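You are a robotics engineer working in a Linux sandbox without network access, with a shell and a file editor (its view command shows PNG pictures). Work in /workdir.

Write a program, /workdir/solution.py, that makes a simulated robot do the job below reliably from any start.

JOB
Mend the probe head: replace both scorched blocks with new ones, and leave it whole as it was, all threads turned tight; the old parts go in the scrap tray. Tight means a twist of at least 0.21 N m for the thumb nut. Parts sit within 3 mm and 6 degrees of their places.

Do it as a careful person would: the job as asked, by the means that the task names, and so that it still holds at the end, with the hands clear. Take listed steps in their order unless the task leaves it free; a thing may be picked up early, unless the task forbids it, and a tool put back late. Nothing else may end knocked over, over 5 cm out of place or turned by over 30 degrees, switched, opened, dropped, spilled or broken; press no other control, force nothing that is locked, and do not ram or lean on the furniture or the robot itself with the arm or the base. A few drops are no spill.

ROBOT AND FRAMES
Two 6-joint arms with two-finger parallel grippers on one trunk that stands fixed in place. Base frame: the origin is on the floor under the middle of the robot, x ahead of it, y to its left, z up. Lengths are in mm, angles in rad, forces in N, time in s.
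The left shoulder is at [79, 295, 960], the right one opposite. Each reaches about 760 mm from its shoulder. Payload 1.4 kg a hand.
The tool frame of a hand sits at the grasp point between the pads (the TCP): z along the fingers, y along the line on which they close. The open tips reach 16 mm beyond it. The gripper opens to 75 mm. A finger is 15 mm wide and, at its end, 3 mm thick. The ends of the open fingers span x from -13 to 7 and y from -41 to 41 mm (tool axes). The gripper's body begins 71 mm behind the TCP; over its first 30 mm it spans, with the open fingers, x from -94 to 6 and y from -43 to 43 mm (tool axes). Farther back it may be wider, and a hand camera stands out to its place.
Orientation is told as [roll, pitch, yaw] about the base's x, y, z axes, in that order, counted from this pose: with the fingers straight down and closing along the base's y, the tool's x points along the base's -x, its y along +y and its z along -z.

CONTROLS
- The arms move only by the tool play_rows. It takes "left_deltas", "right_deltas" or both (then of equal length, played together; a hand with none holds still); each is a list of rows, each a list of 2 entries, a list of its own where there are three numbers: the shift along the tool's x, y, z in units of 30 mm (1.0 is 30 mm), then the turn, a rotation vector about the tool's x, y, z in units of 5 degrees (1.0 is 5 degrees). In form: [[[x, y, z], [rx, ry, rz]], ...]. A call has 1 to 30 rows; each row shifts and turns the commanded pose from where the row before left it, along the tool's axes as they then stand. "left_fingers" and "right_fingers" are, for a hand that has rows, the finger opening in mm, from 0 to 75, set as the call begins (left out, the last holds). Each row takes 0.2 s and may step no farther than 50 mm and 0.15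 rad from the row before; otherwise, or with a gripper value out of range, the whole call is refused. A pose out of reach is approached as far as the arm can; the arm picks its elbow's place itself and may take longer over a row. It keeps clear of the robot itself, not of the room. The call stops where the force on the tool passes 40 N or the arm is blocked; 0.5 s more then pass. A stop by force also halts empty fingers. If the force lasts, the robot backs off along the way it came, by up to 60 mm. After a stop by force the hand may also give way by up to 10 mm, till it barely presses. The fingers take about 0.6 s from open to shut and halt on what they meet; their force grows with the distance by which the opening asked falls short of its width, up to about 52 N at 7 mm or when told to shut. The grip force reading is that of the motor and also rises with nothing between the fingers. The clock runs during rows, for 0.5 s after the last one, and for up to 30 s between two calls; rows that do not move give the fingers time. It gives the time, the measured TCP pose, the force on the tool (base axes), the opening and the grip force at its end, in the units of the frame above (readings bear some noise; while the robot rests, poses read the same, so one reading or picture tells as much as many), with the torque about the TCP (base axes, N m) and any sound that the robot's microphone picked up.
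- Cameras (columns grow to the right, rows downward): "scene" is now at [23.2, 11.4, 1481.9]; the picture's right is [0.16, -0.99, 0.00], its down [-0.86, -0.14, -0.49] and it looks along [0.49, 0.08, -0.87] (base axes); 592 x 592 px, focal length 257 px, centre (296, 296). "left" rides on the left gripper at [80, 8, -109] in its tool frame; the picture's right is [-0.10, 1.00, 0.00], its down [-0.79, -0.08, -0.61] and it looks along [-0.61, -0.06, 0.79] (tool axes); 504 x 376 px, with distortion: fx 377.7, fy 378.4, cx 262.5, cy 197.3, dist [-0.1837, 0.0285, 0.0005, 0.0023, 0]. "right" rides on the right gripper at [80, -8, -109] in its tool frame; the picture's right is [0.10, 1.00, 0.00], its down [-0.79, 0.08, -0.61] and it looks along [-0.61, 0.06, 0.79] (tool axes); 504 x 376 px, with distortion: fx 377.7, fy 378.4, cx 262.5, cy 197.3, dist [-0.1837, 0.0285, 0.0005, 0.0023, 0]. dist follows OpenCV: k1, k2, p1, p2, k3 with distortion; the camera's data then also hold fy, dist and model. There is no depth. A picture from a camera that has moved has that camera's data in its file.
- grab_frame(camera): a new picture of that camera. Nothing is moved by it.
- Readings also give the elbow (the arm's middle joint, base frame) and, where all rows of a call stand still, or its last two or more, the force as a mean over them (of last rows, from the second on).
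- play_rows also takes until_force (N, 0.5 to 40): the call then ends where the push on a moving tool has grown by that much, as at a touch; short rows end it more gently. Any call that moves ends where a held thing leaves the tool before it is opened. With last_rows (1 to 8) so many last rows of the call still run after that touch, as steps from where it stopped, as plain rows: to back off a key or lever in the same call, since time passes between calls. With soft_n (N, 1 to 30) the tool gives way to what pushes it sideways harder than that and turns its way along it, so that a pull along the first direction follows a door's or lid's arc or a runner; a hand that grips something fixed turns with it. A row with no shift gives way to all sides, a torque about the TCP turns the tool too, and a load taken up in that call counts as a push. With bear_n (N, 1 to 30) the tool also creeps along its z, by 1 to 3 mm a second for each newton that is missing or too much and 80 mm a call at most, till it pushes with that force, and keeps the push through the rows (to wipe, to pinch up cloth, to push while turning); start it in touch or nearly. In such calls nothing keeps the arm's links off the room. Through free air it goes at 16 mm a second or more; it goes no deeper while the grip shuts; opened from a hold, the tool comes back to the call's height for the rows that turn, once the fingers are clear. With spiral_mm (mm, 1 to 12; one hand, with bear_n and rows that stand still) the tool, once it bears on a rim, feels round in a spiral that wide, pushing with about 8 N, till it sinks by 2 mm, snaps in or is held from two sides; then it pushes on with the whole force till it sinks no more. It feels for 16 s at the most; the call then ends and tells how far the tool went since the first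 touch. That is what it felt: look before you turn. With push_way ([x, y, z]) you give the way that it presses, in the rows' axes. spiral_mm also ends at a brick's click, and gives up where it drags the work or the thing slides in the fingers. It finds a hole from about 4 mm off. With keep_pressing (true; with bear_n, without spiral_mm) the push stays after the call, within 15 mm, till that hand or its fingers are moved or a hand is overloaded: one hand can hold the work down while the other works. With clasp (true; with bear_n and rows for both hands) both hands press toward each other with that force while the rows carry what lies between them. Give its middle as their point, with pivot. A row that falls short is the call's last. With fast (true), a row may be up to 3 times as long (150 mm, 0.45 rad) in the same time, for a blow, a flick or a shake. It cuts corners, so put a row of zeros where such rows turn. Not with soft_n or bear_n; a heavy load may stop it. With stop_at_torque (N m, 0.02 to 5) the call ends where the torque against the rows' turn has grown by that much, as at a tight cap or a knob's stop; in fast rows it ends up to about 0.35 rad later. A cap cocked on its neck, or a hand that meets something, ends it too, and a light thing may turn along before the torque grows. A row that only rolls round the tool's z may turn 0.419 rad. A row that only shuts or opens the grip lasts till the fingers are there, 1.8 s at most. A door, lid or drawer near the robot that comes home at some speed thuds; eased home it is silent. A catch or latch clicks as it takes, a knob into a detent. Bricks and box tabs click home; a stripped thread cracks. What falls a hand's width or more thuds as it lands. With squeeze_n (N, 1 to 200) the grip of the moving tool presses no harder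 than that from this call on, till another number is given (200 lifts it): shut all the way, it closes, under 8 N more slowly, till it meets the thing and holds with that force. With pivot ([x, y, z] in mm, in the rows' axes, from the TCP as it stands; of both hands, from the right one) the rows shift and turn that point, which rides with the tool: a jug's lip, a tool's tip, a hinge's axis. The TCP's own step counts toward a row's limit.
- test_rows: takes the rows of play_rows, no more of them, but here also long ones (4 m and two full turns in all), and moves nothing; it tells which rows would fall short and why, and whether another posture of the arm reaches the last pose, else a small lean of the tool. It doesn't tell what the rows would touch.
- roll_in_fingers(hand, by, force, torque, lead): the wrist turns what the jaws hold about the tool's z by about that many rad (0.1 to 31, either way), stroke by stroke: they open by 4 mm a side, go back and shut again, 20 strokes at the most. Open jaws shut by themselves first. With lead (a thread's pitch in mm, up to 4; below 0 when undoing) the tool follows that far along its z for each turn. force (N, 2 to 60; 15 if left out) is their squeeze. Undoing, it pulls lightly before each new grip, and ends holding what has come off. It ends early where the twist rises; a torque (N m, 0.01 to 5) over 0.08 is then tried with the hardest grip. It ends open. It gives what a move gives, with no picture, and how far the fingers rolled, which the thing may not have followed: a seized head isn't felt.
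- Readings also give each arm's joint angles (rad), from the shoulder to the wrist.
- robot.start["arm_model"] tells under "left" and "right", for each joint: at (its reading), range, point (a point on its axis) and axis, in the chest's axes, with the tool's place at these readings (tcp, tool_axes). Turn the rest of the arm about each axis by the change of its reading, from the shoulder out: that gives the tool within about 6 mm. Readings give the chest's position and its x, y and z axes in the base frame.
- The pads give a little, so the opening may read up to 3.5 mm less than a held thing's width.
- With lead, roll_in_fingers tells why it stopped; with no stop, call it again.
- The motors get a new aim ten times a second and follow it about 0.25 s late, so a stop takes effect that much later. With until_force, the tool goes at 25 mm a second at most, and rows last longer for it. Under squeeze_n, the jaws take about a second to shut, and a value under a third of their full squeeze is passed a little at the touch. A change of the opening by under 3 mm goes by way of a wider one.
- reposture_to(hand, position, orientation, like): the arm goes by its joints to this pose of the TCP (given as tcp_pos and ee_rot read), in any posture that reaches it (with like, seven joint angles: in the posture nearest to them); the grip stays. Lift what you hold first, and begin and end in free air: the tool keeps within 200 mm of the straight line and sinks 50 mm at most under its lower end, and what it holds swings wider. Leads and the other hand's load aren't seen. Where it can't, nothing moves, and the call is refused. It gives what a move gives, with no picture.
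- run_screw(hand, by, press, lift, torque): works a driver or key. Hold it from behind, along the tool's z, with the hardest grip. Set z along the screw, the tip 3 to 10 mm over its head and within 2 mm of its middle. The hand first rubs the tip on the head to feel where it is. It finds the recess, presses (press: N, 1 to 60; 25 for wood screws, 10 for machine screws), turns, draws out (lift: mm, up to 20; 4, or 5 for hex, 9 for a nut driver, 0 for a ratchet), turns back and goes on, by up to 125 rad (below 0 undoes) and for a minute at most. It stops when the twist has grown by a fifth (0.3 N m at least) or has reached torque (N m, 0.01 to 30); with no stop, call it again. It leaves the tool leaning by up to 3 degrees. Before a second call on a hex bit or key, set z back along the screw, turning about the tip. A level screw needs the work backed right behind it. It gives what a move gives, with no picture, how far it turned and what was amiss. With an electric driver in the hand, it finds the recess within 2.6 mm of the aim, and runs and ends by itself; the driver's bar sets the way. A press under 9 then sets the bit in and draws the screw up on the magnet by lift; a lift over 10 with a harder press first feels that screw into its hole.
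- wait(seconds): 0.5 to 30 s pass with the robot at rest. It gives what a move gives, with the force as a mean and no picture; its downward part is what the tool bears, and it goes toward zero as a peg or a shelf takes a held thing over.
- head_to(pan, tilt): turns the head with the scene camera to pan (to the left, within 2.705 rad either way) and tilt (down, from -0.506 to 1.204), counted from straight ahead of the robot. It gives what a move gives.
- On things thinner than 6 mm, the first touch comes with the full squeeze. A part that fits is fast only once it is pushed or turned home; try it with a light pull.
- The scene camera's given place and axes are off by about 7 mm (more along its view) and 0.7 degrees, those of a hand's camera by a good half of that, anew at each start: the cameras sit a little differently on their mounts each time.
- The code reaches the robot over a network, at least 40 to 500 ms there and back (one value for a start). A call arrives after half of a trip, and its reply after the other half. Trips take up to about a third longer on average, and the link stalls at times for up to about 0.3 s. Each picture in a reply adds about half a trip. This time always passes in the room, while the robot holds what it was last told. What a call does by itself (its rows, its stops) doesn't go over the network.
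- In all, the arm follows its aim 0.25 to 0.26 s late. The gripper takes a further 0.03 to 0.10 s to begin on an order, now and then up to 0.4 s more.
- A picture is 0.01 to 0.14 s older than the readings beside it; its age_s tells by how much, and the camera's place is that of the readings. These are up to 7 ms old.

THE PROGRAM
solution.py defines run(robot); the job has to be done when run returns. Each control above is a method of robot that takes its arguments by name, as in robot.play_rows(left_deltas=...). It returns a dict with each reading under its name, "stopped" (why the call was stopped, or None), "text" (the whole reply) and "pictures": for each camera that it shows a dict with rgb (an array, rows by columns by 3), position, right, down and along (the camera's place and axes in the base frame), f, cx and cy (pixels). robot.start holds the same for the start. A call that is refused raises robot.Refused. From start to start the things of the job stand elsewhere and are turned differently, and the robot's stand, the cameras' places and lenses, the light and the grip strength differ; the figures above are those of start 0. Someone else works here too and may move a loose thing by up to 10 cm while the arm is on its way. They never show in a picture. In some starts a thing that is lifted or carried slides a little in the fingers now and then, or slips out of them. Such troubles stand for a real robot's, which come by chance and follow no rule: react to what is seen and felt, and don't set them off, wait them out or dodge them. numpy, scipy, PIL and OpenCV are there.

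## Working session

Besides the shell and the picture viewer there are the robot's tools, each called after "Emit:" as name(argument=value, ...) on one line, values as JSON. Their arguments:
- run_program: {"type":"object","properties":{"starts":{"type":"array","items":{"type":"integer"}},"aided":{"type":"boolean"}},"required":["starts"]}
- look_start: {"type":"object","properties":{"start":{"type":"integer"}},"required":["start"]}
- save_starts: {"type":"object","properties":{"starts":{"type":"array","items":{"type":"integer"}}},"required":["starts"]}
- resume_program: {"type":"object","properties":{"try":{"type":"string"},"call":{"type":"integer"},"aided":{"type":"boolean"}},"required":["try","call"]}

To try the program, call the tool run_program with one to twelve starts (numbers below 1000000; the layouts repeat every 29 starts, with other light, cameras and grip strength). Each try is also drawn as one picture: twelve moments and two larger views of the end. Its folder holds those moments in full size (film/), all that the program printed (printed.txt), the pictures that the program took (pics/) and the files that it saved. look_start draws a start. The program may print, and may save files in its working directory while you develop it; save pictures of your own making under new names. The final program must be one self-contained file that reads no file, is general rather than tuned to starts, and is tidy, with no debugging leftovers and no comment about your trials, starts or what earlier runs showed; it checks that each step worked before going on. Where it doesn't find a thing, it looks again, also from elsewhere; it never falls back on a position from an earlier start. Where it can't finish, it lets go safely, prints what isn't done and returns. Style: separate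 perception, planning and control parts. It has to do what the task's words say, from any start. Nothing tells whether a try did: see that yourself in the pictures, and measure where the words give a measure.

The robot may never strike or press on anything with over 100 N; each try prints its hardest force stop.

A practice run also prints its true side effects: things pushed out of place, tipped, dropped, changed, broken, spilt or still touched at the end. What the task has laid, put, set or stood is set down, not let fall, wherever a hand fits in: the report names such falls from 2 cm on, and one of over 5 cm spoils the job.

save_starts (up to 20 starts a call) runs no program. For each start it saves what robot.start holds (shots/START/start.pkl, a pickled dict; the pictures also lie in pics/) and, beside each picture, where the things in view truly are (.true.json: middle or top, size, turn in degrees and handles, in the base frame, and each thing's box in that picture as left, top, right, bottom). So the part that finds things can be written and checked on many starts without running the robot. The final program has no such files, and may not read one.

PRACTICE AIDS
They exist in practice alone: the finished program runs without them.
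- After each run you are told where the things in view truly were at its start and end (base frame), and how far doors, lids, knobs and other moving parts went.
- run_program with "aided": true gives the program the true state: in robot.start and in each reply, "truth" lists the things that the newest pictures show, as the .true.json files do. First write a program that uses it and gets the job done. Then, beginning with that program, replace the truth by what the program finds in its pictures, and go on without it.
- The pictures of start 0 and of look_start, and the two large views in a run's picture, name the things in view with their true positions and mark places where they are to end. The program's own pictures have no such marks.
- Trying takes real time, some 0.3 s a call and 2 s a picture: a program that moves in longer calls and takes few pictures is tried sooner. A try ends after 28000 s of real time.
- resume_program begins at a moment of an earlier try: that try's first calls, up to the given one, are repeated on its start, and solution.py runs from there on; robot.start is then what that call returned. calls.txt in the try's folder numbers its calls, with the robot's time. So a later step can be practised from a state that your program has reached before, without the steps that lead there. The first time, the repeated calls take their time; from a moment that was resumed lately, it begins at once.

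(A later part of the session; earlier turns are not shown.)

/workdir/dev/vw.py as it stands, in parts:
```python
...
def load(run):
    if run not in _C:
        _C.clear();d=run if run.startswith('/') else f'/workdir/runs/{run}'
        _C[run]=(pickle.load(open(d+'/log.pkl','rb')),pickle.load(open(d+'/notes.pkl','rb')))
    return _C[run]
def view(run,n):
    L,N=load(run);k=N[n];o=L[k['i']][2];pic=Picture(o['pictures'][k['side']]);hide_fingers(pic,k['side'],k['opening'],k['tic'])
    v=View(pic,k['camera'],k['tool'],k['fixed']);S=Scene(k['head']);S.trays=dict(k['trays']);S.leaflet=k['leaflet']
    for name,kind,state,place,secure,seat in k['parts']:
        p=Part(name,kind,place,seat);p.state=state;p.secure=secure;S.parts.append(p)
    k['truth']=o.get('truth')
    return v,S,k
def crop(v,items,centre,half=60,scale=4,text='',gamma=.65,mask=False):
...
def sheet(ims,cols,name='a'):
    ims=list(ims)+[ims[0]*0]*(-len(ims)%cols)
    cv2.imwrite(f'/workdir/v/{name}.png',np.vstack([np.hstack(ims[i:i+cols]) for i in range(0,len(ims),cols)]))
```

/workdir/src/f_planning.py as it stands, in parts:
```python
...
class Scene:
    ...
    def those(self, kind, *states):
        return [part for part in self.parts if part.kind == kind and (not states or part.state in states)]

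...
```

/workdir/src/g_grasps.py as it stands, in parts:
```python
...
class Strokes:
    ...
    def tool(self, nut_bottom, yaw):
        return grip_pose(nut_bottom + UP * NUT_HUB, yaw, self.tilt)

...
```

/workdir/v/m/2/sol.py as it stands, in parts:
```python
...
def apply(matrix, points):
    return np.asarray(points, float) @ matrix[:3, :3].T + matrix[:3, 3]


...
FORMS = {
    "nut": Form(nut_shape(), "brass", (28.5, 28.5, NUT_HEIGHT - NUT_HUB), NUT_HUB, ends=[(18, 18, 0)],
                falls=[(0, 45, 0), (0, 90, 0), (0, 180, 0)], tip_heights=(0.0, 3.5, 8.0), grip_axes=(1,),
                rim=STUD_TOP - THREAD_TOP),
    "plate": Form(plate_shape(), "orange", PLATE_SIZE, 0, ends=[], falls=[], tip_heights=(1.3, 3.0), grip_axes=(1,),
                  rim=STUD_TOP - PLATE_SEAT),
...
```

Emit:
run_program(starts=[138,121,118,139,148,151,152,154,156,157,158,160])

```text
start 138: the program ran to its end; ended at 878 s after 488 calls; force stops 0; side effects: none; picture: runs/023_start138/film.png
truly, at the start (base frame, mm): guard plate middle [424.0, 0.0, 757.0], turned -45.0 degrees; probe block middle [515.0, -185.0, 743.0], turned -66.0 degrees; probe block middle [411.0, 13.0, 747.0], turned -45.0 degrees; probe block middle [603.0, -170.0, 743.0], turned -69.0 degrees; probe block middle [465.0, -40.0, 747.0], turned -45.0 degrees; thumb nut middle [358.0, 66.0, 769.0], turned -45.0 degrees; thumb nut middle [491.0, -67.0, 769.0], turned -45.0 degrees; scorched block middle [384.0, 40.0, 747.0], turned -45.0 degrees; scorched block middle [438.0, -14.0, 747.0], turned -45.0 degrees; scrap tray top [200.0, 116.0, 724.0], turned -43.0 degrees; scrap tray middle [200.0, 116.0, 735.0], turned -43.0 degrees; green spares tray middle [549.0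, -194.0, 728.0], turned -66.0 degrees; leaflet middle [627.0, 125.0, 853.0], turned -32.0 degrees
truly, at the end (base frame, mm): guard plate middle [424.0, 0.0, 757.0], turned -45.0 degrees; probe block middle [384.0, 40.0, 747.0], turned -44.0 degrees; probe block middle [411.0, 13.0, 747.0], turned -45.0 degrees; probe block middle [438.0, -14.0, 747.0], turned -45.0 degrees; probe block middle [465.0, -40.0, 747.0], turned -45.0 degrees; thumb nut middle [358.0, 66.0, 769.0], turned -110.0 degrees; thumb nut middle [491.0, -67.0, 769.0], turned 100.0 degrees; scorched block middle [203.0, 103.0, 743.0], turned 152.0 degrees; scorched block middle [231.0, 132.0, 743.0], turned -87.0 degrees; scrap tray top [200.0, 116.0, 724.0], turned -43.0 degrees; scrap tray middle [200.0, 116.0, 735.0], turned -43.0 degrees; mailer right back ear middle [7.0, 533.0, 721.0], turned to 0.0 degrees (shut 90.0, open 0.0); mailer right outer wall middle [-53.0, 463.0, 721.0], turned to 0.0 degrees (shut 90.0, open 0.0); mailer right lid wing middle [64.0, 608.0, 721.0], turned to 0.0 degrees (shut 90.0, open 0.0); mailer right front ear middle [-123.0, 404.0, 721.0], turned to -0.0 degrees (shut 90.0, open 0.0); green spares tray middle [549.0, -194.0, 728.0], turned -66.0 degrees
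truly, parts that move: mailer right back ear turns from 90 (shut) to 0 (open) degrees: 0 at the start, 0 to 0 on the way, 0 at the end; mailer right outer wall turns from 90 (shut) to 0 (open) degrees: 0 at the start, 0 to 0 on the way, 0 at the end; mailer right lid wing turns from 90 (shut) to 0 (open) degrees: 0 at the start, 0 to 0 on the way, 0 at the end; mailer right front ear turns from 90 (shut) to 0 (open) degrees: -0 at the start, -0 to -0 on the way, -0 at the end; mailer right inner wall turns from 90 (shut) to 0 (open) degrees: 0 at the start, 0 to 0 on the way, 0 at the end; mailer right wall top turns from 90 (shut) to 0 (open) degrees: 0 at the start, 0 to 0 on the way, 0 at the end
The probe head is mended.

start 121: the program ran to its end; ended at 1069 s after 499 calls; force stops 0; side effects: none; picture: runs/023_start121/film.png
truly, at the start (base frame, mm): guard plate middle [424.0, 0.0, 757.0], turned -45.0 degrees; probe block middle [628.0, -179.0, 743.0], turned 32.0 degrees; probe block middle [411.0, 13.0, 747.0], turned -45.0 degrees; probe block middle [682.0, -145.0, 743.0], turned 38.0 degrees; probe block middle [465.0, -40.0, 747.0], turned -45.0 degrees; thumb nut middle [358.0, 66.0, 769.0], turned -45.0 degrees; thumb nut middle [491.0, -67.0, 769.0], turned -45.0 degrees; scorched block middle [384.0, 40.0, 747.0], turned -45.0 degrees; scorched block middle [438.0, -14.0, 747.0], turned -45.0 degrees; scrap tray top [198.0, 121.0, 724.0], turned -44.0 degrees; scrap tray middle [198.0, 121.0, 735.0], turned -44.0 degrees; leaflet middle [663.0, 160.0, 853.0], turned -35.0 degrees; green spares tray middle [655.0, -162.0, 728.0], turned -58.0 degrees
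truly, at the end (base frame, mm): guard plate middle [424.0, -1.0, 757.0], turned -45.0 degrees; probe block middle [384.0, 40.0, 747.0], turned -45.0 degrees; probe block middle [411.0, 13.0, 747.0], turned -45.0 degrees; probe block middle [438.0, -14.0, 747.0], turned 135.0 degrees; probe block middle [465.0, -40.0, 747.0], turned -45.0 degrees; thumb nut middle [358.0, 66.0, 769.0], turned 108.0 degrees; thumb nut middle [491.0, -67.0, 769.0], turned 71.0 degrees; scorched block middle [228.0, 119.0, 743.0], turned 61.0 degrees; scorched block middle [214.0, 162.0, 743.0], turned 31.0 degrees; scrap tray top [198.0, 121.0, 724.0], turned -44.0 degrees; scrap tray middle [198.0, 121.0, 735.0], turned -44.0 degrees; mailer right back ear middle [7.0, 533.0, 721.0], turned to 0.0 degrees (shut 90.0, open 0.0); mailer right outer wall middle [-53.0, 463.0, 721.0], turned to 0.0 degrees (shut 90.0, open 0.0); mailer right lid wing middle [64.0, 608.0, 721.0], turned to 0.0 degrees (shut 90.0, open 0.0); mailer right front ear middle [-123.0, 404.0, 721.0], turned to -0.0 degrees (shut 90.0, open 0.0)
truly, parts that move: mailer right back ear turns from 90 (shut) to 0 (open) degrees: 0 at the start, 0 to 0 on the way, 0 at the end; mailer right outer wall turns from 90 (shut) to 0 (open) degrees: 0 at the start, 0 to 0 on the way, 0 at the end; mailer right lid wing turns from 90 (shut) to 0 (open) degrees: 0 at the start, 0 to 0 on the way, 0 at the end; mailer right front ear turns from 90 (shut) to 0 (open) degrees: -0 at the start, -0 to -0 on the way, -0 at the end; mailer right inner wall turns from 90 (shut) to 0 (open) degrees: 0 at the start, 0 to 0 on the way, 0 at the end
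Could not screw the right thumb nut on tight: the right thumb nut slipped out of the fingers.
The probe head is mended.

start 118: the program ran to its end; ended at 1121 s after 680 calls; force stops 0; side effects: none; picture: runs/023_start118/film.png
truly, at the start (base frame, mm): guard plate middle [500.0, -50.0, 757.0], turned -90.0 degrees; probe block middle [477.0, -320.0, 743.0], turned 7.0 degrees; probe block middle [500.0, -31.0, 747.0], turned -90.0 degrees; probe block middle [541.0, -312.0, 743.0], turned 13.0 degrees; probe block middle [500.0, -107.0, 747.0], turned -90.0 degrees; thumb nut middle [500.0, 44.0, 769.0], turned -90.0 degrees; thumb nut middle [500.0, -144.0, 769.0], turned -90.0 degrees; scorched block middle [500.0, 7.0, 747.0], turned -90.0 degrees; scorched block middle [500.0, -69.0, 747.0], turned -90.0 degrees; scrap tray top [562.0, 153.0, 724.0], turned -100.0 degrees; scrap tray middle [562.0, 153.0, 735.0], turned -100.0 degrees; green spares tray middle [509.0, -316.0, 728.0], turned -83.0 degrees; fuse carton middle [430.0, 435.0, 728.0], turned -95.0 degrees
truly, at the end (base frame, mm): guard plate middle [500.0, -49.0, 757.0], turned -90.0 degrees; probe block middle [500.0, -69.0, 747.0], turned 90.0 degrees; probe block middle [500.0, -31.0, 747.0], turned -90.0 degrees; probe block middle [500.0, 7.0, 747.0], turned 90.0 degrees; probe block middle [500.0, -107.0, 747.0], turned -90.0 degrees; thumb nut middle [500.0, 44.0, 769.0], turned -51.0 degrees; thumb nut middle [515.0, -134.0, 769.0], turned 140.0 degrees; scorched block middle [573.0, 159.0, 743.0], turned -41.0 degrees; scorched block middle [530.0, 166.0, 743.0], turned -11.0 degrees; scrap tray top [563.0, 153.0, 724.0], turned -100.0 degrees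; fuse carton middle [430.0, 435.0, 728.0], turned -95.0 degrees; green spares tray middle [509.0, -316.0, 728.0], turned -83.0 degrees; screw carton middle [530.0, 438.0, 728.0], turned -87.0 degrees
truly, parts that move: mailer right front ear turns from 90 (shut) to 0 (open) degrees: -0 at the start, -0 to -0 on the way, -0 at the end; mailer right inner wall turns from 90 (shut) to 0 (open) degrees: 0 at the start, 0 to 0 on the way, 0 at the end
Could not unscrew the right thumb nut: the right thumb nut slipped out of the fingers.
Could not screw the right thumb nut on tight: the fingers have lost the right thumb nut.
Could not screw the right thumb nut on tight: the right thumb nut is not on its stud.
Could not find the right thumb nut: the right thumb nut is not to be found.
Could not find the right thumb nut: the right thumb nut is not to be found.
Could not find the right thumb nut: the right thumb nut is not to be found.
Could not find the right thumb nut: the right thumb nut is not to be found.
Could not find the right thumb nut: the right thumb nut is not to be found.
Not done: the right thumb nut tight.

start 139: the program ran to its end; ended at 827 s after 422 calls; force stops 1, the hardest at 43 N; side effects: none; picture: runs/023_start139/film.png
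truly, at the start (base frame, mm): guard plate middle [300.0, -300.0, 757.0], turned -90.0 degrees; probe block middle [239.0, -489.0, 743.0], turned -11.0 degrees; probe block middle [300.0, -281.0, 747.0], turned -90.0 degrees; probe block middle [297.0, -471.0, 743.0], turned 3.0 degrees; probe block middle [300.0, -357.0, 747.0], turned -90.0 degrees; thumb nut middle [300.0, -206.0, 769.0], turned -90.0 degrees; thumb nut middle [300.0, -394.0, 769.0], turned -90.0 degrees; scorched block middle [300.0, -243.0, 747.0], turned -90.0 degrees; scorched block middle [300.0, -319.0, 747.0], turned -90.0 degrees; scrap tray top [263.0, -48.0, 724.0], turned -79.0 degrees; scrap tray middle [263.0, -48.0, 735.0], turned -79.0 degrees; fuse carton middle [230.0, 185.0, 728.0], turned -95.0 degrees; green spares tray middle [271.0, -495.0, 728.0], turned -101.0 degrees; screw carton middle [330.0, 188.0, 728.0], turned -87.0 degrees; leaflet middle [545.0, -338.0, 853.0], turned -76.0 degrees; mailer right inner wall middle [290.0, 296.0, 721.0], turned to 0.0 degrees (shut 90.0, open 0.0)
truly, at the end (base frame, mm): guard plate middle [300.0, -301.0, 757.0], turned -90.0 degrees; probe block middle [300.0, -243.0, 747.0], turned 91.0 degrees; probe block middle [300.0, -281.0, 747.0], turned -90.0 degrees; probe block middle [300.0, -319.0, 747.0], turned -90.0 degrees; probe block middle [300.0, -357.0, 747.0], turned -90.0 degrees; thumb nut middle [300.0, -206.0, 769.0], turned 54.0 degrees; thumb nut middle [300.0, -394.0, 769.0], turned -79.0 degrees; scorched block middle [303.0, -39.0, 743.0], turned 11.0 degrees; scorched block middle [232.0, -37.0, 743.0], turned 71.0 degrees; scrap tray top [263.0, -48.0, 724.0], turned -79.0 degrees; mailer right front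 ear middle [198.0, 373.0, 721.0], turned to -0.0 degrees (shut 90.0, open 0.0); mailer right wall top middle [290.0, 330.0, 721.0], turned to 0.0 degrees (shut 90.0, open 0.0); mailer right outer wall middle [290.0, 365.0, 721.0], turned to 0.0 degrees (shut 90.0, open 0.0); mailer right inner wall middle [290.0, 296.0, 721.0], turned to 0.0 degrees (shut 90.0, open 0.0); fuse carton middle [230.0, 185.0, 728.0], turned -95.0 degrees; mailer front wall middle [197.0, 500.0, 721.0], turned to 0.0 degrees (shut 90.0, open 0.0)
truly, parts that move: mailer right inner wall turns from 90 (shut) to 0 (open) degrees: 0 at the start, 0 to 0 on the way, 0 at the end; mailer right front ear turns from 90 (shut) to 0 (open) degrees: -0 at the start, -0 to -0 on the way, -0 at the end; mailer right wall top turns from 90 (shut) to 0 (open) degrees: 0 at the start, 0 to 0 on the way, 0 at the end; mailer right outer wall turns from 90 (shut) to 0 (open) degrees: 0 at the start, 0 to 0 on the way, 0 at the end; mailer front wall turns from 90 (shut) to 0 (open) degrees: 0 at the start, 0 to 0 on the way, 0 at the end
The probe head is mended.

start 148: the program ran to its end; ended at 819 s after 488 calls; force stops 0; side effects: none; picture: runs/023_start148/film.png
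truly, at the start (base frame, mm): guard plate middle [424.0, 0.0, 757.0], turned -45.0 degrees; probe block middle [539.0, -222.0, 743.0], turned 45.0 degrees; probe block middle [411.0, 13.0, 747.0], turned -45.0 degrees; probe block middle [588.0, -162.0, 743.0], turned 86.0 degrees; probe block middle [465.0, -40.0, 747.0], turned -45.0 degrees; thumb nut middle [358.0, 66.0, 769.0], turned -45.0 degrees; thumb nut middle [491.0, -67.0, 769.0], turned -45.0 degrees; scorched block middle [384.0, 40.0, 747.0], turned -45.0 degrees; scorched block middle [438.0, -14.0, 747.0], turned -45.0 degrees; scrap tray top [218.0, 151.0, 724.0], turned -70.0 degrees; scrap tray middle [218.0, 151.0, 735.0], turned -70.0 degrees; leaflet middle [615.0, 162.0, 853.0], turned -65.0 degrees
truly, at the end (base frame, mm): guard plate middle [424.0, 0.0, 757.0], turned -45.0 degrees; probe block middle [384.0, 40.0, 747.0], turned 136.0 degrees; probe block middle [411.0, 13.0, 747.0], turned -45.0 degrees; probe block middle [438.0, -14.0, 747.0], turned -44.0 degrees; probe block middle [465.0, -40.0, 747.0], turned -45.0 degrees; thumb nut middle [358.0, 66.0, 769.0], turned -168.0 degrees; thumb nut middle [491.0, -67.0, 769.0], turned 118.0 degrees; scorched block middle [243.0, 168.0, 743.0], turned -55.0 degrees; scorched block middle [206.0, 151.0, 743.0], turned 35.0 degrees; scrap tray top [218.0, 151.0, 724.0], turned -70.0 degrees; scrap tray middle [218.0, 151.0, 735.0], turned -70.0 degrees; mailer right back ear middle [7.0, 533.0, 721.0], turned to 0.0 degrees (shut 90.0, open 0.0); mailer right outer wall middle [-53.0, 463.0, 721.0], turned to 0.0 degrees (shut 90.0, open 0.0); mailer right lid wing middle [64.0, 608.0, 721.0], turned to 0.0 degrees (shut 90.0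, open 0.0); mailer right front ear middle [-123.0, 404.0, 721.0], turned to -0.0 degrees (shut 90.0, open 0.0)
truly, parts that move: mailer right back ear turns from 90 (shut) to 0 (open) degrees: 0 at the start, 0 to 0 on the way, 0 at the end; mailer right outer wall turns from 90 (shut) to 0 (open) degrees: 0 at the start, 0 to 0 on the way, 0 at the end; mailer right lid wing turns from 90 (shut) to 0 (open) degrees: 0 at the start, 0 to 0 on the way, 0 at the end; mailer right front ear turns from 90 (shut) to 0 (open) degrees: -0 at the start, -0 to -0 on the way, -0 at the end; mailer right inner wall turns from 90 (shut) to 0 (open) degrees: 0 at the start, 0 to 0 on the way, 0 at the end
Could not screw the left thumb nut on tight: the left thumb nut is not down and tight.
The probe head is mended.

start 151: the program ran to its end; ended at 921 s after 514 calls; force stops 0; side effects: none; picture: runs/023_start151/film.png
truly, at the start (base frame, mm): guard plate middle [460.0, 35.0, 757.0], turned -45.0 degrees; probe block middle [614.0, -185.0, 743.0], turned -136.0 degrees; probe block middle [446.0, 49.0, 747.0], turned -45.0 degrees; probe block middle [637.0, -85.0, 743.0], turned 132.0 degrees; probe block middle [500.0, -5.0, 747.0], turned -45.0 degrees; thumb nut middle [393.0, 102.0, 769.0], turned -45.0 degrees; thumb nut middle [526.0, -31.0, 769.0], turned -45.0 degrees; scorched block middle [419.0, 76.0, 747.0], turned -45.0 degrees; scorched block middle [473.0, 22.0, 747.0], turned -45.0 degrees; scrap tray top [297.0, 151.0, 724.0], turned 138.0 degrees; scrap tray middle [297.0, 151.0, 735.0], turned 138.0 degrees; leaflet middle [562.0, 241.0, 853.0], turned -37.0 degrees; green spares tray middle [618.0, -132.0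, 728.0], turned -36.0 degrees
truly, at the end (base frame, mm): guard plate middle [460.0, 35.0, 757.0], turned -45.0 degrees; probe block middle [473.0, 22.0, 747.0], turned 135.0 degrees; probe block middle [446.0, 49.0, 747.0], turned -45.0 degrees; probe block middle [419.0, 76.0, 747.0], turned 135.0 degrees; probe block middle [500.0, -5.0, 747.0], turned -45.0 degrees; thumb nut middle [393.0, 102.0, 769.0], turned 46.0 degrees; thumb nut middle [526.0, -31.0, 769.0], turned -109.0 degrees; scorched block middle [290.0, 119.0, 743.0], turned -118.0 degrees; scorched block middle [323.0, 168.0, 743.0], turned 3.0 degrees; scrap tray top [297.0, 151.0, 724.0], turned 138.0 degrees; scrap tray middle [297.0, 151.0, 735.0], turned 138.0 degrees; mailer right front ear middle [-88.0, 439.0, 721.0], turned to -0.0 degrees (shut 90.0, open 0.0); mailer right lid wing middle [100.0, 643.0, 721.0], turned to 0.0 degrees (shut 90.0, open 0.0); leaflet middle [562.0, 241.0, 853.0], turned -37.0 degrees
truly, parts that move: mailer right outer wall turns from 90 (shut) to 0 (open) degrees: 0 at the start, 0 to 0 on the way, 0 at the end; mailer right back ear turns from 90 (shut) to 0 (open) degrees: 0 at the start, 0 to 0 on the way, 0 at the end; mailer right front ear turns from 90 (shut) to 0 (open) degrees: -0 at the start, -0 to -0 on the way, -0 at the end; mailer right lid wing turns from 90 (shut) to 0 (open) degrees: 0 at the start, 0 to 0 on the way, 0 at the end; mailer right inner wall turns from 90 (shut) to 0 (open) degrees: 0 at the start, 0 to 0 on the way, 0 at the end; mailer right wall top turns from 90 (shut) to 0 (open) degrees: 0 at the start, 0 to 0 on the way, 0 at the end
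The probe head is mended.

start 152: the program ran to its end; ended at 856 s after 517 calls; force stops 0; side effects: none; picture: runs/023_start152/film.png
truly, at the start (base frame, mm): guard plate middle [460.0, -35.0, 757.0], turned -45.0 degrees; probe block middle [569.0, -208.0, 743.0], turned 18.0 degrees; probe block middle [446.0, -22.0, 747.0], turned -45.0 degrees; probe block middle [629.0, -189.0, 743.0], turned 24.0 degrees; probe block middle [500.0, -76.0, 747.0], turned -45.0 degrees; thumb nut middle [393.0, 31.0, 769.0], turned -45.0 degrees; thumb nut middle [526.0, -102.0, 769.0], turned -45.0 degrees; scorched block middle [419.0, 5.0, 747.0], turned -45.0 degrees; scorched block middle [473.0, -49.0, 747.0], turned -45.0 degrees; scrap tray top [326.0, 175.0, 724.0], turned -28.0 degrees; scrap tray middle [326.0, 175.0, 735.0], turned -28.0 degrees; green spares tray middle [599.0, -198.0, 728.0], turned -72.0 degrees
truly, at the end (base frame, mm): guard plate middle [459.0, -35.0, 757.0], turned -45.0 degrees; probe block middle [419.0, 5.0, 747.0], turned -45.0 degrees; probe block middle [446.0, -22.0, 747.0], turned -45.0 degrees; probe block middle [473.0, -49.0, 747.0], turned -45.0 degrees; probe block middle [500.0, -76.0, 747.0], turned -45.0 degrees; thumb nut middle [393.0, 31.0, 769.0], turned 62.0 degrees; thumb nut middle [526.0, -102.0, 769.0], turned 103.0 degrees; scorched block middle [310.0, 142.0, 743.0], turned -41.0 degrees; scorched block middle [342.0, 168.0, 743.0], turned 49.0 degrees; scrap tray top [326.0, 175.0, 724.0], turned -28.0 degrees; scrap tray middle [326.0, 175.0, 735.0], turned -28.0 degrees; mailer right lid wing middle [100.0, 573.0, 721.0], turned to 0.0 degrees (shut 90.0, open 0.0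); mailer right front ear middle [-88.0, 368.0, 721.0], turned to -0.0 degrees (shut 90.0, open 0.0); mailer back wall middle [-47.0, 589.0, 721.0], turned to -0.0 degrees (shut 90.0, open 0.0); mailer middle [-113.0, 523.0, 721.0], turned -45.0 degrees
truly, parts that move: mailer right lid wing turns from 90 (shut) to 0 (open) degrees: 0 at the start, 0 to 0 on the way, 0 at the end; mailer right front ear turns from 90 (shut) to 0 (open) degrees: -0 at the start, -0 to -0 on the way, -0 at the end; mailer back wall turns from 90 (shut) to 0 (open) degrees: -0 at the start, -0 to -0 on the way, -0 at the end; mailer right inner wall turns from 90 (shut) to 0 (open) degrees: 0 at the start, 0 to 0 on the way, 0 at the end; mailer right outer wall turns from 90 (shut) to 0 (open) degrees: 0 at the start, 0 to 0 on the way, 0 at the end; mailer right back ear turns from 90 (shut) to 0 (open) degrees: 0 at the start, 0 to 0 on the way, 0 at the end
The probe head is mended.

start 154: the program ran to its end; ended at 982 s after 555 calls; force stops 0; side effects: none; picture: runs/023_start154/film.png
truly, at the start (base frame, mm): guard plate middle [460.0, 35.0, 757.0], turned -45.0 degrees; probe block middle [597.0, -118.0, 743.0], turned 26.0 degrees; probe block middle [446.0, 49.0, 747.0], turned -45.0 degrees; probe block middle [654.0, -90.0, 743.0], turned 32.0 degrees; probe block middle [500.0, -5.0, 747.0], turned -45.0 degrees; thumb nut middle [393.0, 102.0, 769.0], turned -45.0 degrees; thumb nut middle [526.0, -31.0, 769.0], turned -45.0 degrees; scorched block middle [419.0, 76.0, 747.0], turned -45.0 degrees; scorched block middle [473.0, 22.0, 747.0], turned -45.0 degrees; scrap tray top [271.0, 218.0, 724.0], turned -57.0 degrees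; scrap tray middle [271.0, 218.0, 735.0], turned -57.0 degrees; leaflet middle [639.0, 219.0, 853.0], turned -38.0 degrees
truly, at the end (base frame, mm): guard plate middle [460.0, 35.0, 757.0], turned -45.0 degrees; probe block middle [473.0, 22.0, 747.0], turned -45.0 degrees; probe block middle [446.0, 49.0, 747.0], turned -45.0 degrees; probe block middle [419.0, 76.0, 747.0], turned 135.0 degrees; probe block middle [500.0, -5.0, 747.0], turned -45.0 degrees; thumb nut middle [393.0, 102.0, 769.0], turned 91.0 degrees; thumb nut middle [526.0, -31.0, 769.0], turned 102.0 degrees; scorched block middle [295.0, 235.0, 743.0], turned -103.0 degrees; scorched block middle [254.0, 187.0, 743.0], turned -72.0 degrees; scrap tray top [271.0, 218.0, 724.0], turned -57.0 degrees; scrap tray middle [271.0, 218.0, 735.0], turned -57.0 degrees; mailer right outer wall middle [-18.0, 499.0, 721.0], turned to 0.0 degrees (shut 90.0, open 0.0); mailer right front ear middle [-88.0, 439.0, 721.0], turned to -0.0 degrees (shut 90.0, open 0.0); mailer right lid wing middle [100.0, 643.0, 721.0], turned to 0.0 degrees (shut 90.0, open 0.0)
truly, parts that move: mailer right outer wall turns from 90 (shut) to 0 (open) degrees: 0 at the start, 0 to 0 on the way, 0 at the end; mailer right back ear turns from 90 (shut) to 0 (open) degrees: 0 at the start, 0 to 0 on the way, 0 at the end; mailer right front ear turns from 90 (shut) to 0 (open) degrees: -0 at the start, -0 to -0 on the way, -0 at the end; mailer right lid wing turns from 90 (shut) to 0 (open) degrees: 0 at the start, 0 to 0 on the way, 0 at the end; mailer right inner wall turns from 90 (shut) to 0 (open) degrees: 0 at the start, 0 to 0 on the way, 0 at the end; mailer right wall top turns from 90 (shut) to 0 (open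) degrees: 0 at the start, 0 to 0 on the way, 0 at the end
The probe head is mended.

start 156: the program ran to its end; ended at 926 s after 459 calls; force stops 0; side effects: none; picture: runs/023_start156/film.png
truly, at the start (base frame, mm): guard plate middle [460.0, -35.0, 757.0], turned -45.0 degrees; probe block middle [561.0, -248.0, 743.0], turned 18.0 degrees; probe block middle [446.0, -22.0, 747.0], turned -45.0 degrees; probe block middle [633.0, -198.0, 743.0], turned 155.0 degrees; probe block middle [500.0, -76.0, 747.0], turned -45.0 degrees; thumb nut middle [393.0, 31.0, 769.0], turned -45.0 degrees; thumb nut middle [526.0, -102.0, 769.0], turned -45.0 degrees; scorched block middle [419.0, 5.0, 747.0], turned -45.0 degrees; scorched block middle [473.0, -49.0, 747.0], turned -45.0 degrees; scrap tray top [234.0, 130.0, 724.0], turned -43.0 degrees; scrap tray middle [234.0, 130.0, 735.0], turned -43.0 degrees; green spares tray middle [592.0, -238.0, 728.0], turned -72.0 degrees; leaflet middle [616.0, 82.0, 853.0], turned -39.0 degrees
truly, at the end (base frame, mm): guard plate middle [459.0, -35.0, 757.0], turned -45.0 degrees; probe block middle [419.0, 5.0, 747.0], turned 135.0 degrees; probe block middle [446.0, -22.0, 747.0], turned -45.0 degrees; probe block middle [473.0, -49.0, 747.0], turned 135.0 degrees; probe block middle [500.0, -76.0, 747.0], turned -45.0 degrees; thumb nut middle [393.0, 31.0, 769.0], turned -82.0 degrees; thumb nut middle [526.0, -102.0, 769.0], turned 124.0 degrees; scorched block middle [237.0, 112.0, 743.0], turned -119.0 degrees; scorched block middle [267.0, 154.0, 743.0], turned 61.0 degrees; scrap tray top [234.0, 130.0, 724.0], turned -43.0 degrees; scrap tray middle [234.0, 130.0, 735.0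], turned -43.0 degrees; mailer right lid wing middle [100.0, 573.0, 721.0], turned to 0.0 degrees (shut 90.0, open 0.0); mailer right front ear middle [-88.0, 368.0, 721.0], turned to -0.0 degrees (shut 90.0, open 0.0); mailer back wall middle [-47.0, 589.0, 721.0], turned to -0.0 degrees (shut 90.0, open 0.0); mailer lid middle [17.0, 654.0, 721.0], turned to -0.0 degrees (shut 90.0, open 0.0)
truly, parts that move: mailer right lid wing turns from 90 (shut) to 0 (open) degrees: 0 at the start, 0 to 0 on the way, 0 at the end; mailer right front ear turns from 90 (shut) to 0 (open) degrees: -0 at the start, -0 to -0 on the way, -0 at the end; mailer back wall turns from 90 (shut) to 0 (open) degrees: -0 at the start, -0 to -0 on the way, -0 at the end; mailer lid turns from 90 (shut) to 0 (open) degrees: -0 at the start, -0 to -0 on the way, -0 at the end; mailer right inner wall turns from 90 (shut) to 0 (open) degrees: 0 at the start, 0 to 0 on the way, 0 at the end; mailer right wall top turns from 90 (shut) to 0 (open) degrees: 0 at the start, 0 to 0 on the way, 0 at the end
The probe head is mended.

start 157: the program ran to its end; ended at 823 s after 484 calls; force stops 0; side effects: none; picture: runs/023_start157/film.png
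truly, at the start (base frame, mm): guard plate middle [500.0, -50.0, 757.0], turned -90.0 degrees; probe block middle [478.0, -307.0, 743.0], turned -8.0 degrees; probe block middle [500.0, -31.0, 747.0], turned -90.0 degrees; probe block middle [541.0, -316.0, 743.0], turned -2.0 degrees; probe block middle [500.0, -107.0, 747.0], turned -90.0 degrees; thumb nut middle [500.0, 44.0, 769.0], turned -90.0 degrees; thumb nut middle [500.0, -144.0, 769.0], turned -90.0 degrees; scorched block middle [500.0, 7.0, 747.0], turned -90.0 degrees; scrap tray top [581.0, 190.0, 724.0], turned -100.0 degrees; green spares tray middle [510.0, -311.0, 728.0], turned -98.0 degrees; scrap tray middle [581.0, 190.0, 735.0], turned -100.0 degrees; fuse carton middle [430.0, 435.0, 728.0], turned -95.0 degrees
truly, at the end (base frame, mm): guard plate middle [500.0, -49.0, 757.0], turned -90.0 degrees; probe block middle [500.0, -69.0, 747.0], turned 90.0 degrees; probe block middle [500.0, -31.0, 747.0], turned -90.0 degrees; probe block middle [500.0, 7.0, 747.0], turned 90.0 degrees; probe block middle [500.0, -107.0, 747.0], turned -90.0 degrees; thumb nut middle [500.0, 44.0, 769.0], turned -76.0 degrees; thumb nut middle [500.0, -144.0, 769.0], turned 33.0 degrees; scorched block middle [602.0, 178.0, 743.0], turned -40.0 degrees; scorched block middle [552.0, 177.0, 743.0], turned -11.0 degrees; scrap tray top [581.0, 190.0, 724.0], turned -100.0 degrees; fuse carton middle [430.0, 435.0, 728.0], turned -95.0 degrees; green spares tray middle [510.0, -311.0, 728.0], turned -98.0 degrees; screw carton middle [530.0, 438.0, 728.0], turned -87.0 degrees; mailer right inner wall middle [490.0, 546.0, 721.0], turned to 0.0 degrees (shut 90.0, open 0.0)
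truly, parts that move: mailer right inner wall turns from 90 (shut) to 0 (open) degrees: 0 at the start, 0 to 0 on the way, 0 at the end; mailer right front ear turns from 90 (shut) to 0 (open) degrees: -0 at the start, -0 to -0 on the way, -0 at the end
The probe head is mended.

start 158: the program ran to its end; ended at 1036 s after 506 calls; force stops 0; side effects: none; picture: runs/023_start158/film.png
truly, at the start (base frame, mm): guard plate middle [424.0, 0.0, 757.0], turned -45.0 degrees; probe block middle [620.0, -255.0, 743.0], turned -116.0 degrees; probe block middle [411.0, 13.0, 747.0], turned -45.0 degrees; probe block middle [587.0, -142.0, 743.0], turned 103.0 degrees; probe block middle [465.0, -40.0, 747.0], turned -45.0 degrees; thumb nut middle [358.0, 66.0, 769.0], turned -45.0 degrees; thumb nut middle [491.0, -67.0, 769.0], turned -45.0 degrees; scorched block middle [384.0, 40.0, 747.0], turned -45.0 degrees; scorched block middle [438.0, -14.0, 747.0], turned -45.0 degrees; scrap tray top [259.0, 216.0, 724.0], turned -58.0 degrees; scrap tray middle [259.0, 216.0, 735.0], turned -58.0 degrees; leaflet middle [618.0, 126.0, 853.0], turned -56.0 degrees
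truly, at the end (base frame, mm): guard plate middle [424.0, -1.0, 757.0], turned -45.0 degrees; probe block middle [438.0, -14.0, 747.0], turned 135.0 degrees; probe block middle [411.0, 13.0, 747.0], turned -45.0 degrees; probe block middle [384.0, 40.0, 747.0], turned -45.0 degrees; probe block middle [465.0, -40.0, 747.0], turned -45.0 degrees; thumb nut middle [358.0, 66.0, 769.0], turned 0.0 degrees; thumb nut middle [491.0, -67.0, 769.0], turned 24.0 degrees; scorched block middle [267.0, 239.0, 743.0], turned 78.0 degrees; scorched block middle [258.0, 200.0, 743.0], turned 78.0 degrees; scrap tray top [259.0, 216.0, 724.0], turned -58.0 degrees; scrap tray middle [259.0, 216.0, 735.0], turned -58.0 degrees; mailer right back ear middle [7.0, 533.0, 721.0], turned to 0.0 degrees (shut 90.0, open 0.0); mailer right outer wall middle [-53.0, 463.0, 721.0], turned to 0.0 degrees (shut 90.0, open 0.0); mailer right lid wing middle [64.0, 608.0, 721.0], turned to 0.0 degrees (shut 90.0, open 0.0); mailer right front ear middle [-123.0, 404.0, 721.0], turned to -0.0 degrees (shut 90.0, open 0.0)
truly, parts that move: mailer right back ear turns from 90 (shut) to 0 (open) degrees: 0 at the start, 0 to 0 on the way, 0 at the end; mailer right outer wall turns from 90 (shut) to 0 (open) degrees: 0 at the start, 0 to 0 on the way, 0 at the end; mailer right lid wing turns from 90 (shut) to 0 (open) degrees: 0 at the start, 0 to 0 on the way, 0 at the end; mailer right front ear turns from 90 (shut) to 0 (open) degrees: -0 at the start, -0 to -0 on the way, -0 at the end; mailer right inner wall turns from 90 (shut) to 0 (open) degrees: 0 at the start, 0 to 0 on the way, 0 at the end
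The probe head is mended.

start 160: the program ran to its end; ended at 1033 s after 525 calls; force stops 0; side effects: none; picture: runs/023_start160/film.png
truly, at the start (base frame, mm): guard plate middle [460.0, 35.0, 757.0], turned -45.0 degrees; probe block middle [537.0, -147.0, 743.0], turned 16.0 degrees; probe block middle [446.0, 49.0, 747.0], turned -45.0 degrees; probe block middle [596.0, -146.0, 743.0], turned 17.0 degrees; probe block middle [500.0, -5.0, 747.0], turned -45.0 degrees; thumb nut middle [393.0, 102.0, 769.0], turned -45.0 degrees; thumb nut middle [526.0, -31.0, 769.0], turned -45.0 degrees; scorched block middle [419.0, 76.0, 747.0], turned -45.0 degrees; scorched block middle [473.0, 22.0, 747.0], turned -45.0 degrees; scrap tray top [270.0, 158.0, 724.0], turned -7.0 degrees; scrap tray middle [270.0, 158.0, 735.0], turned -7.0 degrees; leaflet middle [642.0, 168.0, 853.0], turned -32.0 degrees; green spares tray middle [568.0, -138.0, 728.0], turned -74.0 degrees
truly, at the end (base frame, mm): guard plate middle [459.0, 36.0, 757.0], turned -45.0 degrees; probe block middle [419.0, 76.0, 747.0], turned 135.0 degrees; probe block middle [446.0, 49.0, 747.0], turned -45.0 degrees; probe block middle [473.0, 22.0, 747.0], turned -46.0 degrees; probe block middle [500.0, -5.0, 747.0], turned -45.0 degrees; thumb nut middle [393.0, 102.0, 769.0], turned -76.0 degrees; thumb nut middle [526.0, -31.0, 769.0], turned -108.0 degrees; scorched block middle [283.0, 137.0, 743.0], turned 8.0 degrees; scorched block middle [290.0, 186.0, 743.0], turned 39.0 degrees; scrap tray top [271.0, 158.0, 724.0], turned -7.0 degrees; scrap tray middle [271.0, 158.0, 735.0], turned -7.0 degrees; mailer right outer wall middle [-18.0, 499.0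, 721.0], turned to 0.0 degrees (shut 90.0, open 0.0); mailer right front ear middle [-88.0, 439.0, 721.0], turned to -0.0 degrees (shut 90.0, open 0.0); mailer right lid wing middle [100.0, 643.0, 721.0], turned to 0.0 degrees (shut 90.0, open 0.0)
truly, parts that move: mailer right outer wall turns from 90 (shut) to 0 (open) degrees: 0 at the start, 0 to 0 on the way, 0 at the end; mailer right back ear turns from 90 (shut) to 0 (open) degrees: 0 at the start, 0 to 0 on the way, 0 at the end; mailer right front ear turns from 90 (shut) to 0 (open) degrees: -0 at the start, -0 to -0 on the way, -0 at the end; mailer right lid wing turns from 90 (shut) to 0 (open) degrees: 0 at the start, 0 to 0 on the way, 0 at the end; mailer right inner wall turns from 90 (shut) to 0 (open) degrees: 0 at the start, 0 to 0 on the way, 0 at the end; mailer right wall top turns from 90 (shut) to 0 (open) degrees: 0 at the start, 0 to 0 on the way, 0 at the end
The probe head is mended.
```

```bash
cd /workdir/dev; grep -n "STEP screw the right" ../runs/023_start118/trace.txt; n=$(grep -n "STEP screw the right" ../runs/023_start118/trace.txt | head -1 | cut -d: -f1); ./tc 023_start118 $n $((n+62))
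```

```text
415:STEP screw the right thumb nut on tight from call 401 t 701.6
506:STEP screw the right thumb nut on tight from call 490 t 815.8
STEP screw the right thumb nut on tight from call 401 t 701.6
[402] l park<travel tcp [-364.5 -293.3 271.6] lag [2.1 2.8 -1.5] F [-1 0 1] w 40.9 
[403] r travel<pick f=40 tcp [113.3 -82.9 61.9] lag [2.7 0.3 -2.9] F [-3 0 1] w 40.3 
[405] LOOK r make_sure_of<pick<fetch<put_on fixed=True [1 0.1 -0.3] [0.16 -0.02 0.08] tilt 0
 see right thumb nut True [3.9 -1 0] 0.0 dz 0.4
[406] r move<take f=40 tcp [111.9 -76 40.2] lag [-0.4 -2.1 -3.8] F [0 0 0] w 40.3 
[407] r settle<take tcp [113.2 -77.1 37.5] lag [0.5 -2.2 -3.7] F [2 1 1] w 40.3 
[408] r take<pick tcp [113.4 -76 26.9] lag [-0.6 -1.9 -4.6] F [-1 0 1] w 40.3 
[409] r set_fingers<take f=0 tcp [113.4 -76.3 26.2] lag [-0.2 -1.9 -3.9] F [-4 0 2] w 28.7 
[410] r take<pick tcp [113.2 -75.8 40.4] lag [-0.8 -2.2 -0.1] F [0 0 -1] w 28.7 load [113.5 -74.7 14.2] 
[411] r travel<align tcp [92.5 0.6 98.8] lag [-0.7 -2.7 -4.4] F [-4 -2 0] w 28.7 load [91.1 0.7 72.5] 
[413] LOOK r look_with_load<align<put_on<screw_on fixed=True [-0.1 1 -0.3] [0.35 -0.27 0.2] tilt 1
 hold ([0.2, 0.4, -2.7], [0 , -0.1, 0]) 
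[414] r settle<align tcp [93.9 -1 97] lag [0.5 -2.4 -2.7] F [1 1 0] w 28.7 load [92.6 -1.2 73.5] 
[415] r settle<align tcp [95.1 0.2 96.9] lag [0.1 -1.9 -2.6] F [-3 0 0] w 28.7 load [93.8 0 73.4] 
[416] r align<put_on tcp [95.5 0.7 82.8] lag [-0.4 -1.5 -4.8] F [0 1 1] w 28.7 load [94.2 0.5 59.3] 
[417] r settle<align tcp [94.8 1.2 81.7] lag [-1.2 -1.8 -3.7] F [-3 -2 -1] w 28.7 load [93.6 1 58.3] 
[418] r settle<align tcp [94.6 0.7 81.4] lag [-1.2 -2.1 -3.2] F [-4 -2 -1] w 28.7 load [93.6 0.4 57.9] 
[420] LOOK r look_with_load<align<put_on<screw_on fixed=True [0.7 -1.6 0.2] [0.11 -0.07 -0.2] tilt 0
 hold ([-0.3, 0.4, -2.2], [-0.1, -0.2, 0]) 
[421] r settle<align tcp [96.3 -0.4 80.8] lag [0 -1.2 -2] F [3 1 -1] w 28.7 load [94.8 -0.8 56.8] 
[422] r settle<align tcp [95.5 0.1 81.8] lag [0 -1.4 -3] F [-1 -1 -1] w 28.7 load [94 -0.3 57.8] 
[423] r sink<feel_in tcp [95.6 0 80.9] lag [0.1 -1.3 -3.9] F [0 0 0] w 28.7 load [94.1 -0.4 56.9] 
[424] r sink<feel_in tcp [95.9 0.2 79] lag [-0.1 -1 -4] F [-2 -1 0] w 28.7 load [94.4 -0.2 55] 
[425] r sink<feel_in tcp [96.2 0.1 76.7] lag [0 -0.6 -3.7] F [-2 -1 0] w 28.7 load [94.8 -0.3 52.7] 
[426] r sink<feel_in tcp [97.1 -0.1 76.1] lag [0.2 0.3 -5] F [2 0 2] w 28.7 load [95.8 -0.4 52.1] 
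[427] r sink<feel_in tcp [97.6 -0.3 72.9] lag [0.4 0.8 -3.8] F [-1 0 0] w 28.7 load [96.3 -0.6 48.9] 
[428] r sink<feel_in tcp [97.4 -0.1 71.5] lag [0.2 0.6 -4.4] F [0 -1 1] w 28.7 load [96.1 -0.3 47.5] 
[429] r sink<feel_in tcp [97.8 0 69.8] lag [0.1 1 -4.7] F [-3 -1 0] w 28.7 load [96.5 -0.3 45.8] 
[430] r sink<feel_in tcp [97.6 0 69.3] lag [0.1 0.8 -6.2] F [-2 0 4] w 28.7 load [96.3 -0.3 45.3] 
[431] r sink<feel_in tcp [97.7 -0.1 68.9] lag [0.2 0.9 -7.1] F [0 0 5] w 28.7 load [96.4 -0.4 44.9] 
[432] r sink<feel_in tcp [98.1 0.1 68.5] lag [0 1.3 -7.9] F [-4 -1 6] w 28.7 load [96.9 -0.2 44.4] 
[433] r sink<feel_in tcp [98 -0.1 68.5] lag [0.2 1.2 -9.2] F [-2 0 6] w 28.7 load [96.8 -0.4 44.4] 
[434] r sink<feel_in tcp [98.3 -0.1 68.2] lag [0.2 1.5 -10.2] F [0 1 9] w 28.7 load [97.2 -0.3 44.2] 
[435] r swing<put_on tcp [90.5 -0.1 69.7] lag [-0.2 -2.1 -4.7] F [3 0 4] w 28.7 load [91.6 0.2 45.6] 
[436] r comes_up<put_on tcp [91 0 75.6] lag [-0.3 -1.6 -1.5] F [1 0 -2] w 28.7 load [92.1 0.2 51.6] 
[437] r comes_up<put_on tcp [92.2 -0.8 80.7] lag [0.5 -0.4 0] F [0 0 -1] w 28.7 load [93.5 -0.6 56.7] 
[438] r travel<align tcp [96.6 -0.9 94] lag [1.1 1.1 -1.6] F [3 2 -1] w 28.7 load [95.1 -1.1 69.9] 
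[440] LOOK r look_with_load<align<put_on<screw_on fixed=True [-0.6 0.2 -0.8] [-0.1 0.16 0.05] tilt 0
 hold ([0.1, 0.4, -2.7], [-0.1, -0.1, 0]) 
[441] r settle<align tcp [93.3 0.9 94.3] lag [-0.5 -0.9 -2.4] F [-4 -2 -1] w 28.7 load [92.4 0.8 70.7] 
[442] r settle<align tcp [93.2 0.9 94.4] lag [-0.9 -2.1 -2.5] F [0 0 -1] w 28.7 load [92.3 0.8 70.8] 
[443] r align<put_on tcp [94.1 -0.5 82.2] lag [0.6 -1.2 -4] F [-1 -1 1] w 28.7 load [93.2 -0.8 58.6] 
[444] r settle<align tcp [94.7 -0.3 81.6] lag [0.9 -1.2 -3.4] F [-3 -2 0] w 28.7 load [93.8 -0.6 58] 
[446] LOOK r look_with_load<align<put_on<screw_on fixed=True [0.4 0.2 0.5] [0.19 -0.03 0.06] tilt 0
 hold ([-0.6, 0.3, -1.8], [-0.2, 0.1, 0]) 
[447] r settle<align tcp [94.5 0.2 82.1] lag [0.5 -1.8 -3] F [-3 -1 0] w 28.7 load [92.8 0 57.7] 
[448] r settle<align tcp [95.4 0.7 82] lag [0 -1.8 -2.9] F [-3 -1 0] w 28.7 load [93.7 0.5 57.6] 
[449] r sink<feel_in tcp [95.7 0.7 80.2] lag [0 -1.5 -2.6] F [-3 0 -1] w 28.7 load [94 0.5 55.8] 
[450] r sink<feel_in tcp [95.7 1 79.3] lag [-0.3 -1.5 -3.7] F [2 0 -1] w 28.7 load [94 0.8 54.9] 
[451] r sink<feel_in tcp [95.9 0.9 76.9] lag [-0.2 -1.3 -3.3] F [-1 0 1] w 28.7 load [94.2 0.7 52.5] 
[452] r sink<feel_in tcp [97.3 0.6 76.1] lag [0.1 0.2 -4.4] F [1 0 2] w 28.7 load [95.8 0.5 51.6] 
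[453] r sink<feel_in tcp [98.1 0.4 74.6] lag [0.3 1 -4.9] F [-1 0 2] w 28.7 load [96.6 0.3 50.2] 
[454] r sink<feel_in tcp [98.3 0.6 71.3] lag [0.2 1.2 -3.5] F [0 0 1] w 28.7 load [96.9 0.4 46.8] 
[455] r sink<feel_in tcp [97.7 0.1 70.1] lag [0.7 0.6 -4.3] F [-1 -2 1] w 28.7 load [96.2 -0.2 45.6] 
[456] r sink<feel_in tcp [97.9 0.2 69.5] lag [0.6 0.8 -5.7] F [3 1 5] w 28.7 load [96.4 -0.1 45] 
[457] r sink<feel_in tcp [98.2 0.3 68.7] lag [0.5 1.1 -6.2] F [-5 -1 4] w 28.7 load [96.8 0 44.2] 
[458] r sink<feel_in tcp [98.5 0.3 68.3] lag [0.5 1.4 -7.1] F [-4 0 6] w 28.7 load [97.1 0.1 43.8] 
[459] r sink<feel_in tcp [98.8 0.3 68.1] lag [0.5 1.7 -8.2] F [-2 1 7] w 28.7 load [97.4 0.1 43.6] 
[460] r swing<put_on tcp [90.3 -0.2 69.1] lag [0 -2 -4.2] F [2 1 4] w 28.7 load [91.9 0 44.7] 
[461] r comes_up<put_on tcp [90.3 -0.3 70.7] lag [0.1 -2 2.9] F [-2 1 -5] w 28.7 load [92.1 -0.1 46.3] 
[462] r comes_up<put_on tcp [90.8 -0.4 79.4] lag [0.2 -1.5 0.7] F [2 0 -1] w 28.7 load [92.6 -0.2 55] 
[463] r travel<align tcp [96.1 1.2 95.9] lag [-1.1 0.4 -3.2] F [0 0 0] w 28.7 load [94.3 1.2 71.4] 
```

```bash
cd /workdir/dev; n=$(grep -n "slipped" ../runs/023_start118/trace.txt | head -1 | cut -d: -f1); ./tc 023_start118 $((n-6)) $((n+12));  ./tc 023_start118 488 512; cat > a_tmp.py <<'E'
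from vw import *
run='023_start118';L,N=load(run);ims=[];F=FORMS['nut']
ns=[n for n in N if 'search' in N[n]['caller']]
for n in ns[:2]+[405,413,420]+[min(m for m in N if m>490)]+[m for m in ns if m>490][:2]:
    v,S,k=view(run,n);p=S.those('nut')[1]
    place=v.tool@k['hold'] if p.state=='held' else p.place
    if n<300: place=N[405]['parts'][1][3]
    ims.append(crop(v,[(F.shape,place,(0,255,0))] if n in(405,413,420) else [],apply(place,F.middle),66,3,text=str(n)))
sheet(ims,4)
E
python a_tmp.py
```

```text
 rise 7.6 reckoned 7.5
[125] r swing<stroke f=20 tcp [94.6 -0.4 72.5] lag [0.3 -0.5 -0.5] F [4 2 0] w 28.4 
[126] r comes_up<unscrew tcp [94.3 0.3 76.6] lag [-0.4 -0.7 0.9] F [-1 -1 -2] w 28.4 
[127] r comes_up<unscrew tcp [93.9 0.8 82.7] lag [-0.9 -1.1 1.2] F [2 1 -1] w 28.4 
[128] r set_fingers<unscrew f=0 tcp [93.8 0.4 82.9] lag [-0.5 -1.2 1] F [1 0 -2] w 28.4 load [93.2 0.6 59.5] 
[129] r travel<put_down tcp [153.5 -100.6 66.7] lag [0 0 0] F [-1 -1 1] w 0.0 load [153 -100.3 43.3] stopped in row 10 (right hand): the held
TROUBLE the right thumb nut slipped out of the fingers
STEP find the right thumb nut from call 129 t 287.9
[130] r travel<views_of f=75 tcp [163.3 -100.9 140.6] lag [0.6 -0.6 2.6] F [-1 0 0] w 75.1 
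[132] LOOK r views_of<views_round<search fixed=True [2.9 1.2 1.6] [0.33 -0.13 -0.12] tilt 11
 tray green [0.2 -1.3] 0.1
 rise None reckoned 8.3
 sighting right thumb nut ([112.2, -78.8, 0], 0)
[133] r travel<views_of f=75 tcp [113.8 -85.1 72.2] lag [0.6 1.6 -0.3] F [1 1 0] w 75.1 
[135] LOOK r views_of<search fixed=True [-1.1 0.8 0.4] [0.01 0.25 0.09] tilt 1
 tray green [3.7 -2.8] -0.4
 rise None reckoned 8.3
 sighting right thumb nut ([111.8, -69.1, 6.4], 45)
[136] r travel<views_of f=75 tcp [97.7 -94.4 67.9] lag [1 -0.2 0.7] F [0 0 0] w 75.1 
[474] r sink<feel_in tcp [84 8.9 72] lag [-6 -8.1 3.2] F [6 5 -2] w 28.4 load [88.6 9.6 51.3] 
[475] r sink<feel_in tcp [84.2 8.9 71.9] lag [-6 -7.9 1.3] F [5 4 -1] w 28.4 load [88.8 9.6 51.2] 
[476] r sink<feel_in tcp [84.1 9 69.6] lag [-6.1 -8 1.6] F [6 6 1] w 28.4 load [88.7 9.7 48.9] 
[477] r sink<feel_in tcp [84.2 8.8 69.2] lag [-5.9 -7.8 0] F [6 7 3] w 28.4 load [89 9.6 48.5] 
[478] r sink<feel_in tcp [84.5 8.8 68.8] lag [-5.9 -7.5 -0.9] F [6 6 3] w 28.4 load [89.3 9.6 48.1] 
[479] r sink<feel_in tcp [84.8 8.6 68.5] lag [-5.7 -7.2 -1.9] F [5 7 5] w 28.4 load [89.6 9.4 47.9] 
[480] r sink<feel_in tcp [85 8.6 68.2] lag [-5.7 -7 -2.9] F [6 8 6] w 28.4 load [89.8 9.4 47.6] 
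[481] r sink<feel_in tcp [84.9 8.6 67.8] lag [-5.7 -7.1 -3.8] F [-1 3 5] w 28.4 load [89.8 9.4 47.2] 
[482] r sink<feel_in tcp [84.9 8.6 68] lag [-5.7 -7.1 -5.2] F [5 7 6] w 28.4 load [89.8 9.5 47.3] 
[483] r sink<feel_in tcp [85 8.5 67.5] lag [-5.5 -6.9 -6] F [5 8 9] w 28.4 load [90.1 9.4 46.9] 
[484] r swing<put_on tcp [84.2 10.5 67.8] lag [0 0 0] F [0 2 9] w 28.4 load [88.8 11.6 47.1] the pose is out of reach
[485] r comes_up<put_on tcp [85.2 10 69.1] lag [0.5 1 4.1] F [1 -1 -1] w 28.4 load [89.7 10.9 48.4] 
[486] r comes_up<put_on tcp [84.7 10.2 69.9] lag [0 0 0] F [7 3 0] w 28.4 load [89.2 11.1 49.2] the pose is out of reach
[487] r comes_up<put_on tcp [84.8 9.8 69.2] lag [0.7 0.6 -1.4] F [0 -2 -2] w 28.4 load [89.4 10.8 48.5] 
[488] r swing<swing_back f=41 tcp [103.9 -21.3 78.9] lag [22.3 9.1 -6.1] F [3 1 0] w 40.6 
[489] r swing<stroke f=20 tcp [93.2 -0.7 75.3] lag [0.8 0.2 -4.1] F [4 1 -1] w 19.4 
TROUBLE the fingers have lost the right thumb nut
[490] r come_clear tcp [91.6 0.5 103.3] lag [-0.4 -1.5 -3.1] F [0 0 -1] w 19.4 
STEP screw the right thumb nut on tight from call 490 t 815.8
[491] r travel<straddle f=41 tcp [91.9 0.4 101.4] lag [-0.4 -1.2 -5.6] F [0 -1 0] w 40.6 
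[493] LOOK r see_nut<straddle<screw_on fixed=True [-0.5 -1.2 0.4] [0.16 -0.37 0.04] tilt 1
 rise None reckoned 7.7
[494] r travel<straddle f=41 tcp [95.4 1.1 100.6] lag [-1.1 0.5 -4.9] F [-1 0 0] w 40.6 
[496] LOOK r see_nut<straddle<screw_on fixed=True [0 -0.8 -0.3] [0.08 -0.19 -0.14] tilt 1
 rise None reckoned 7.7
```

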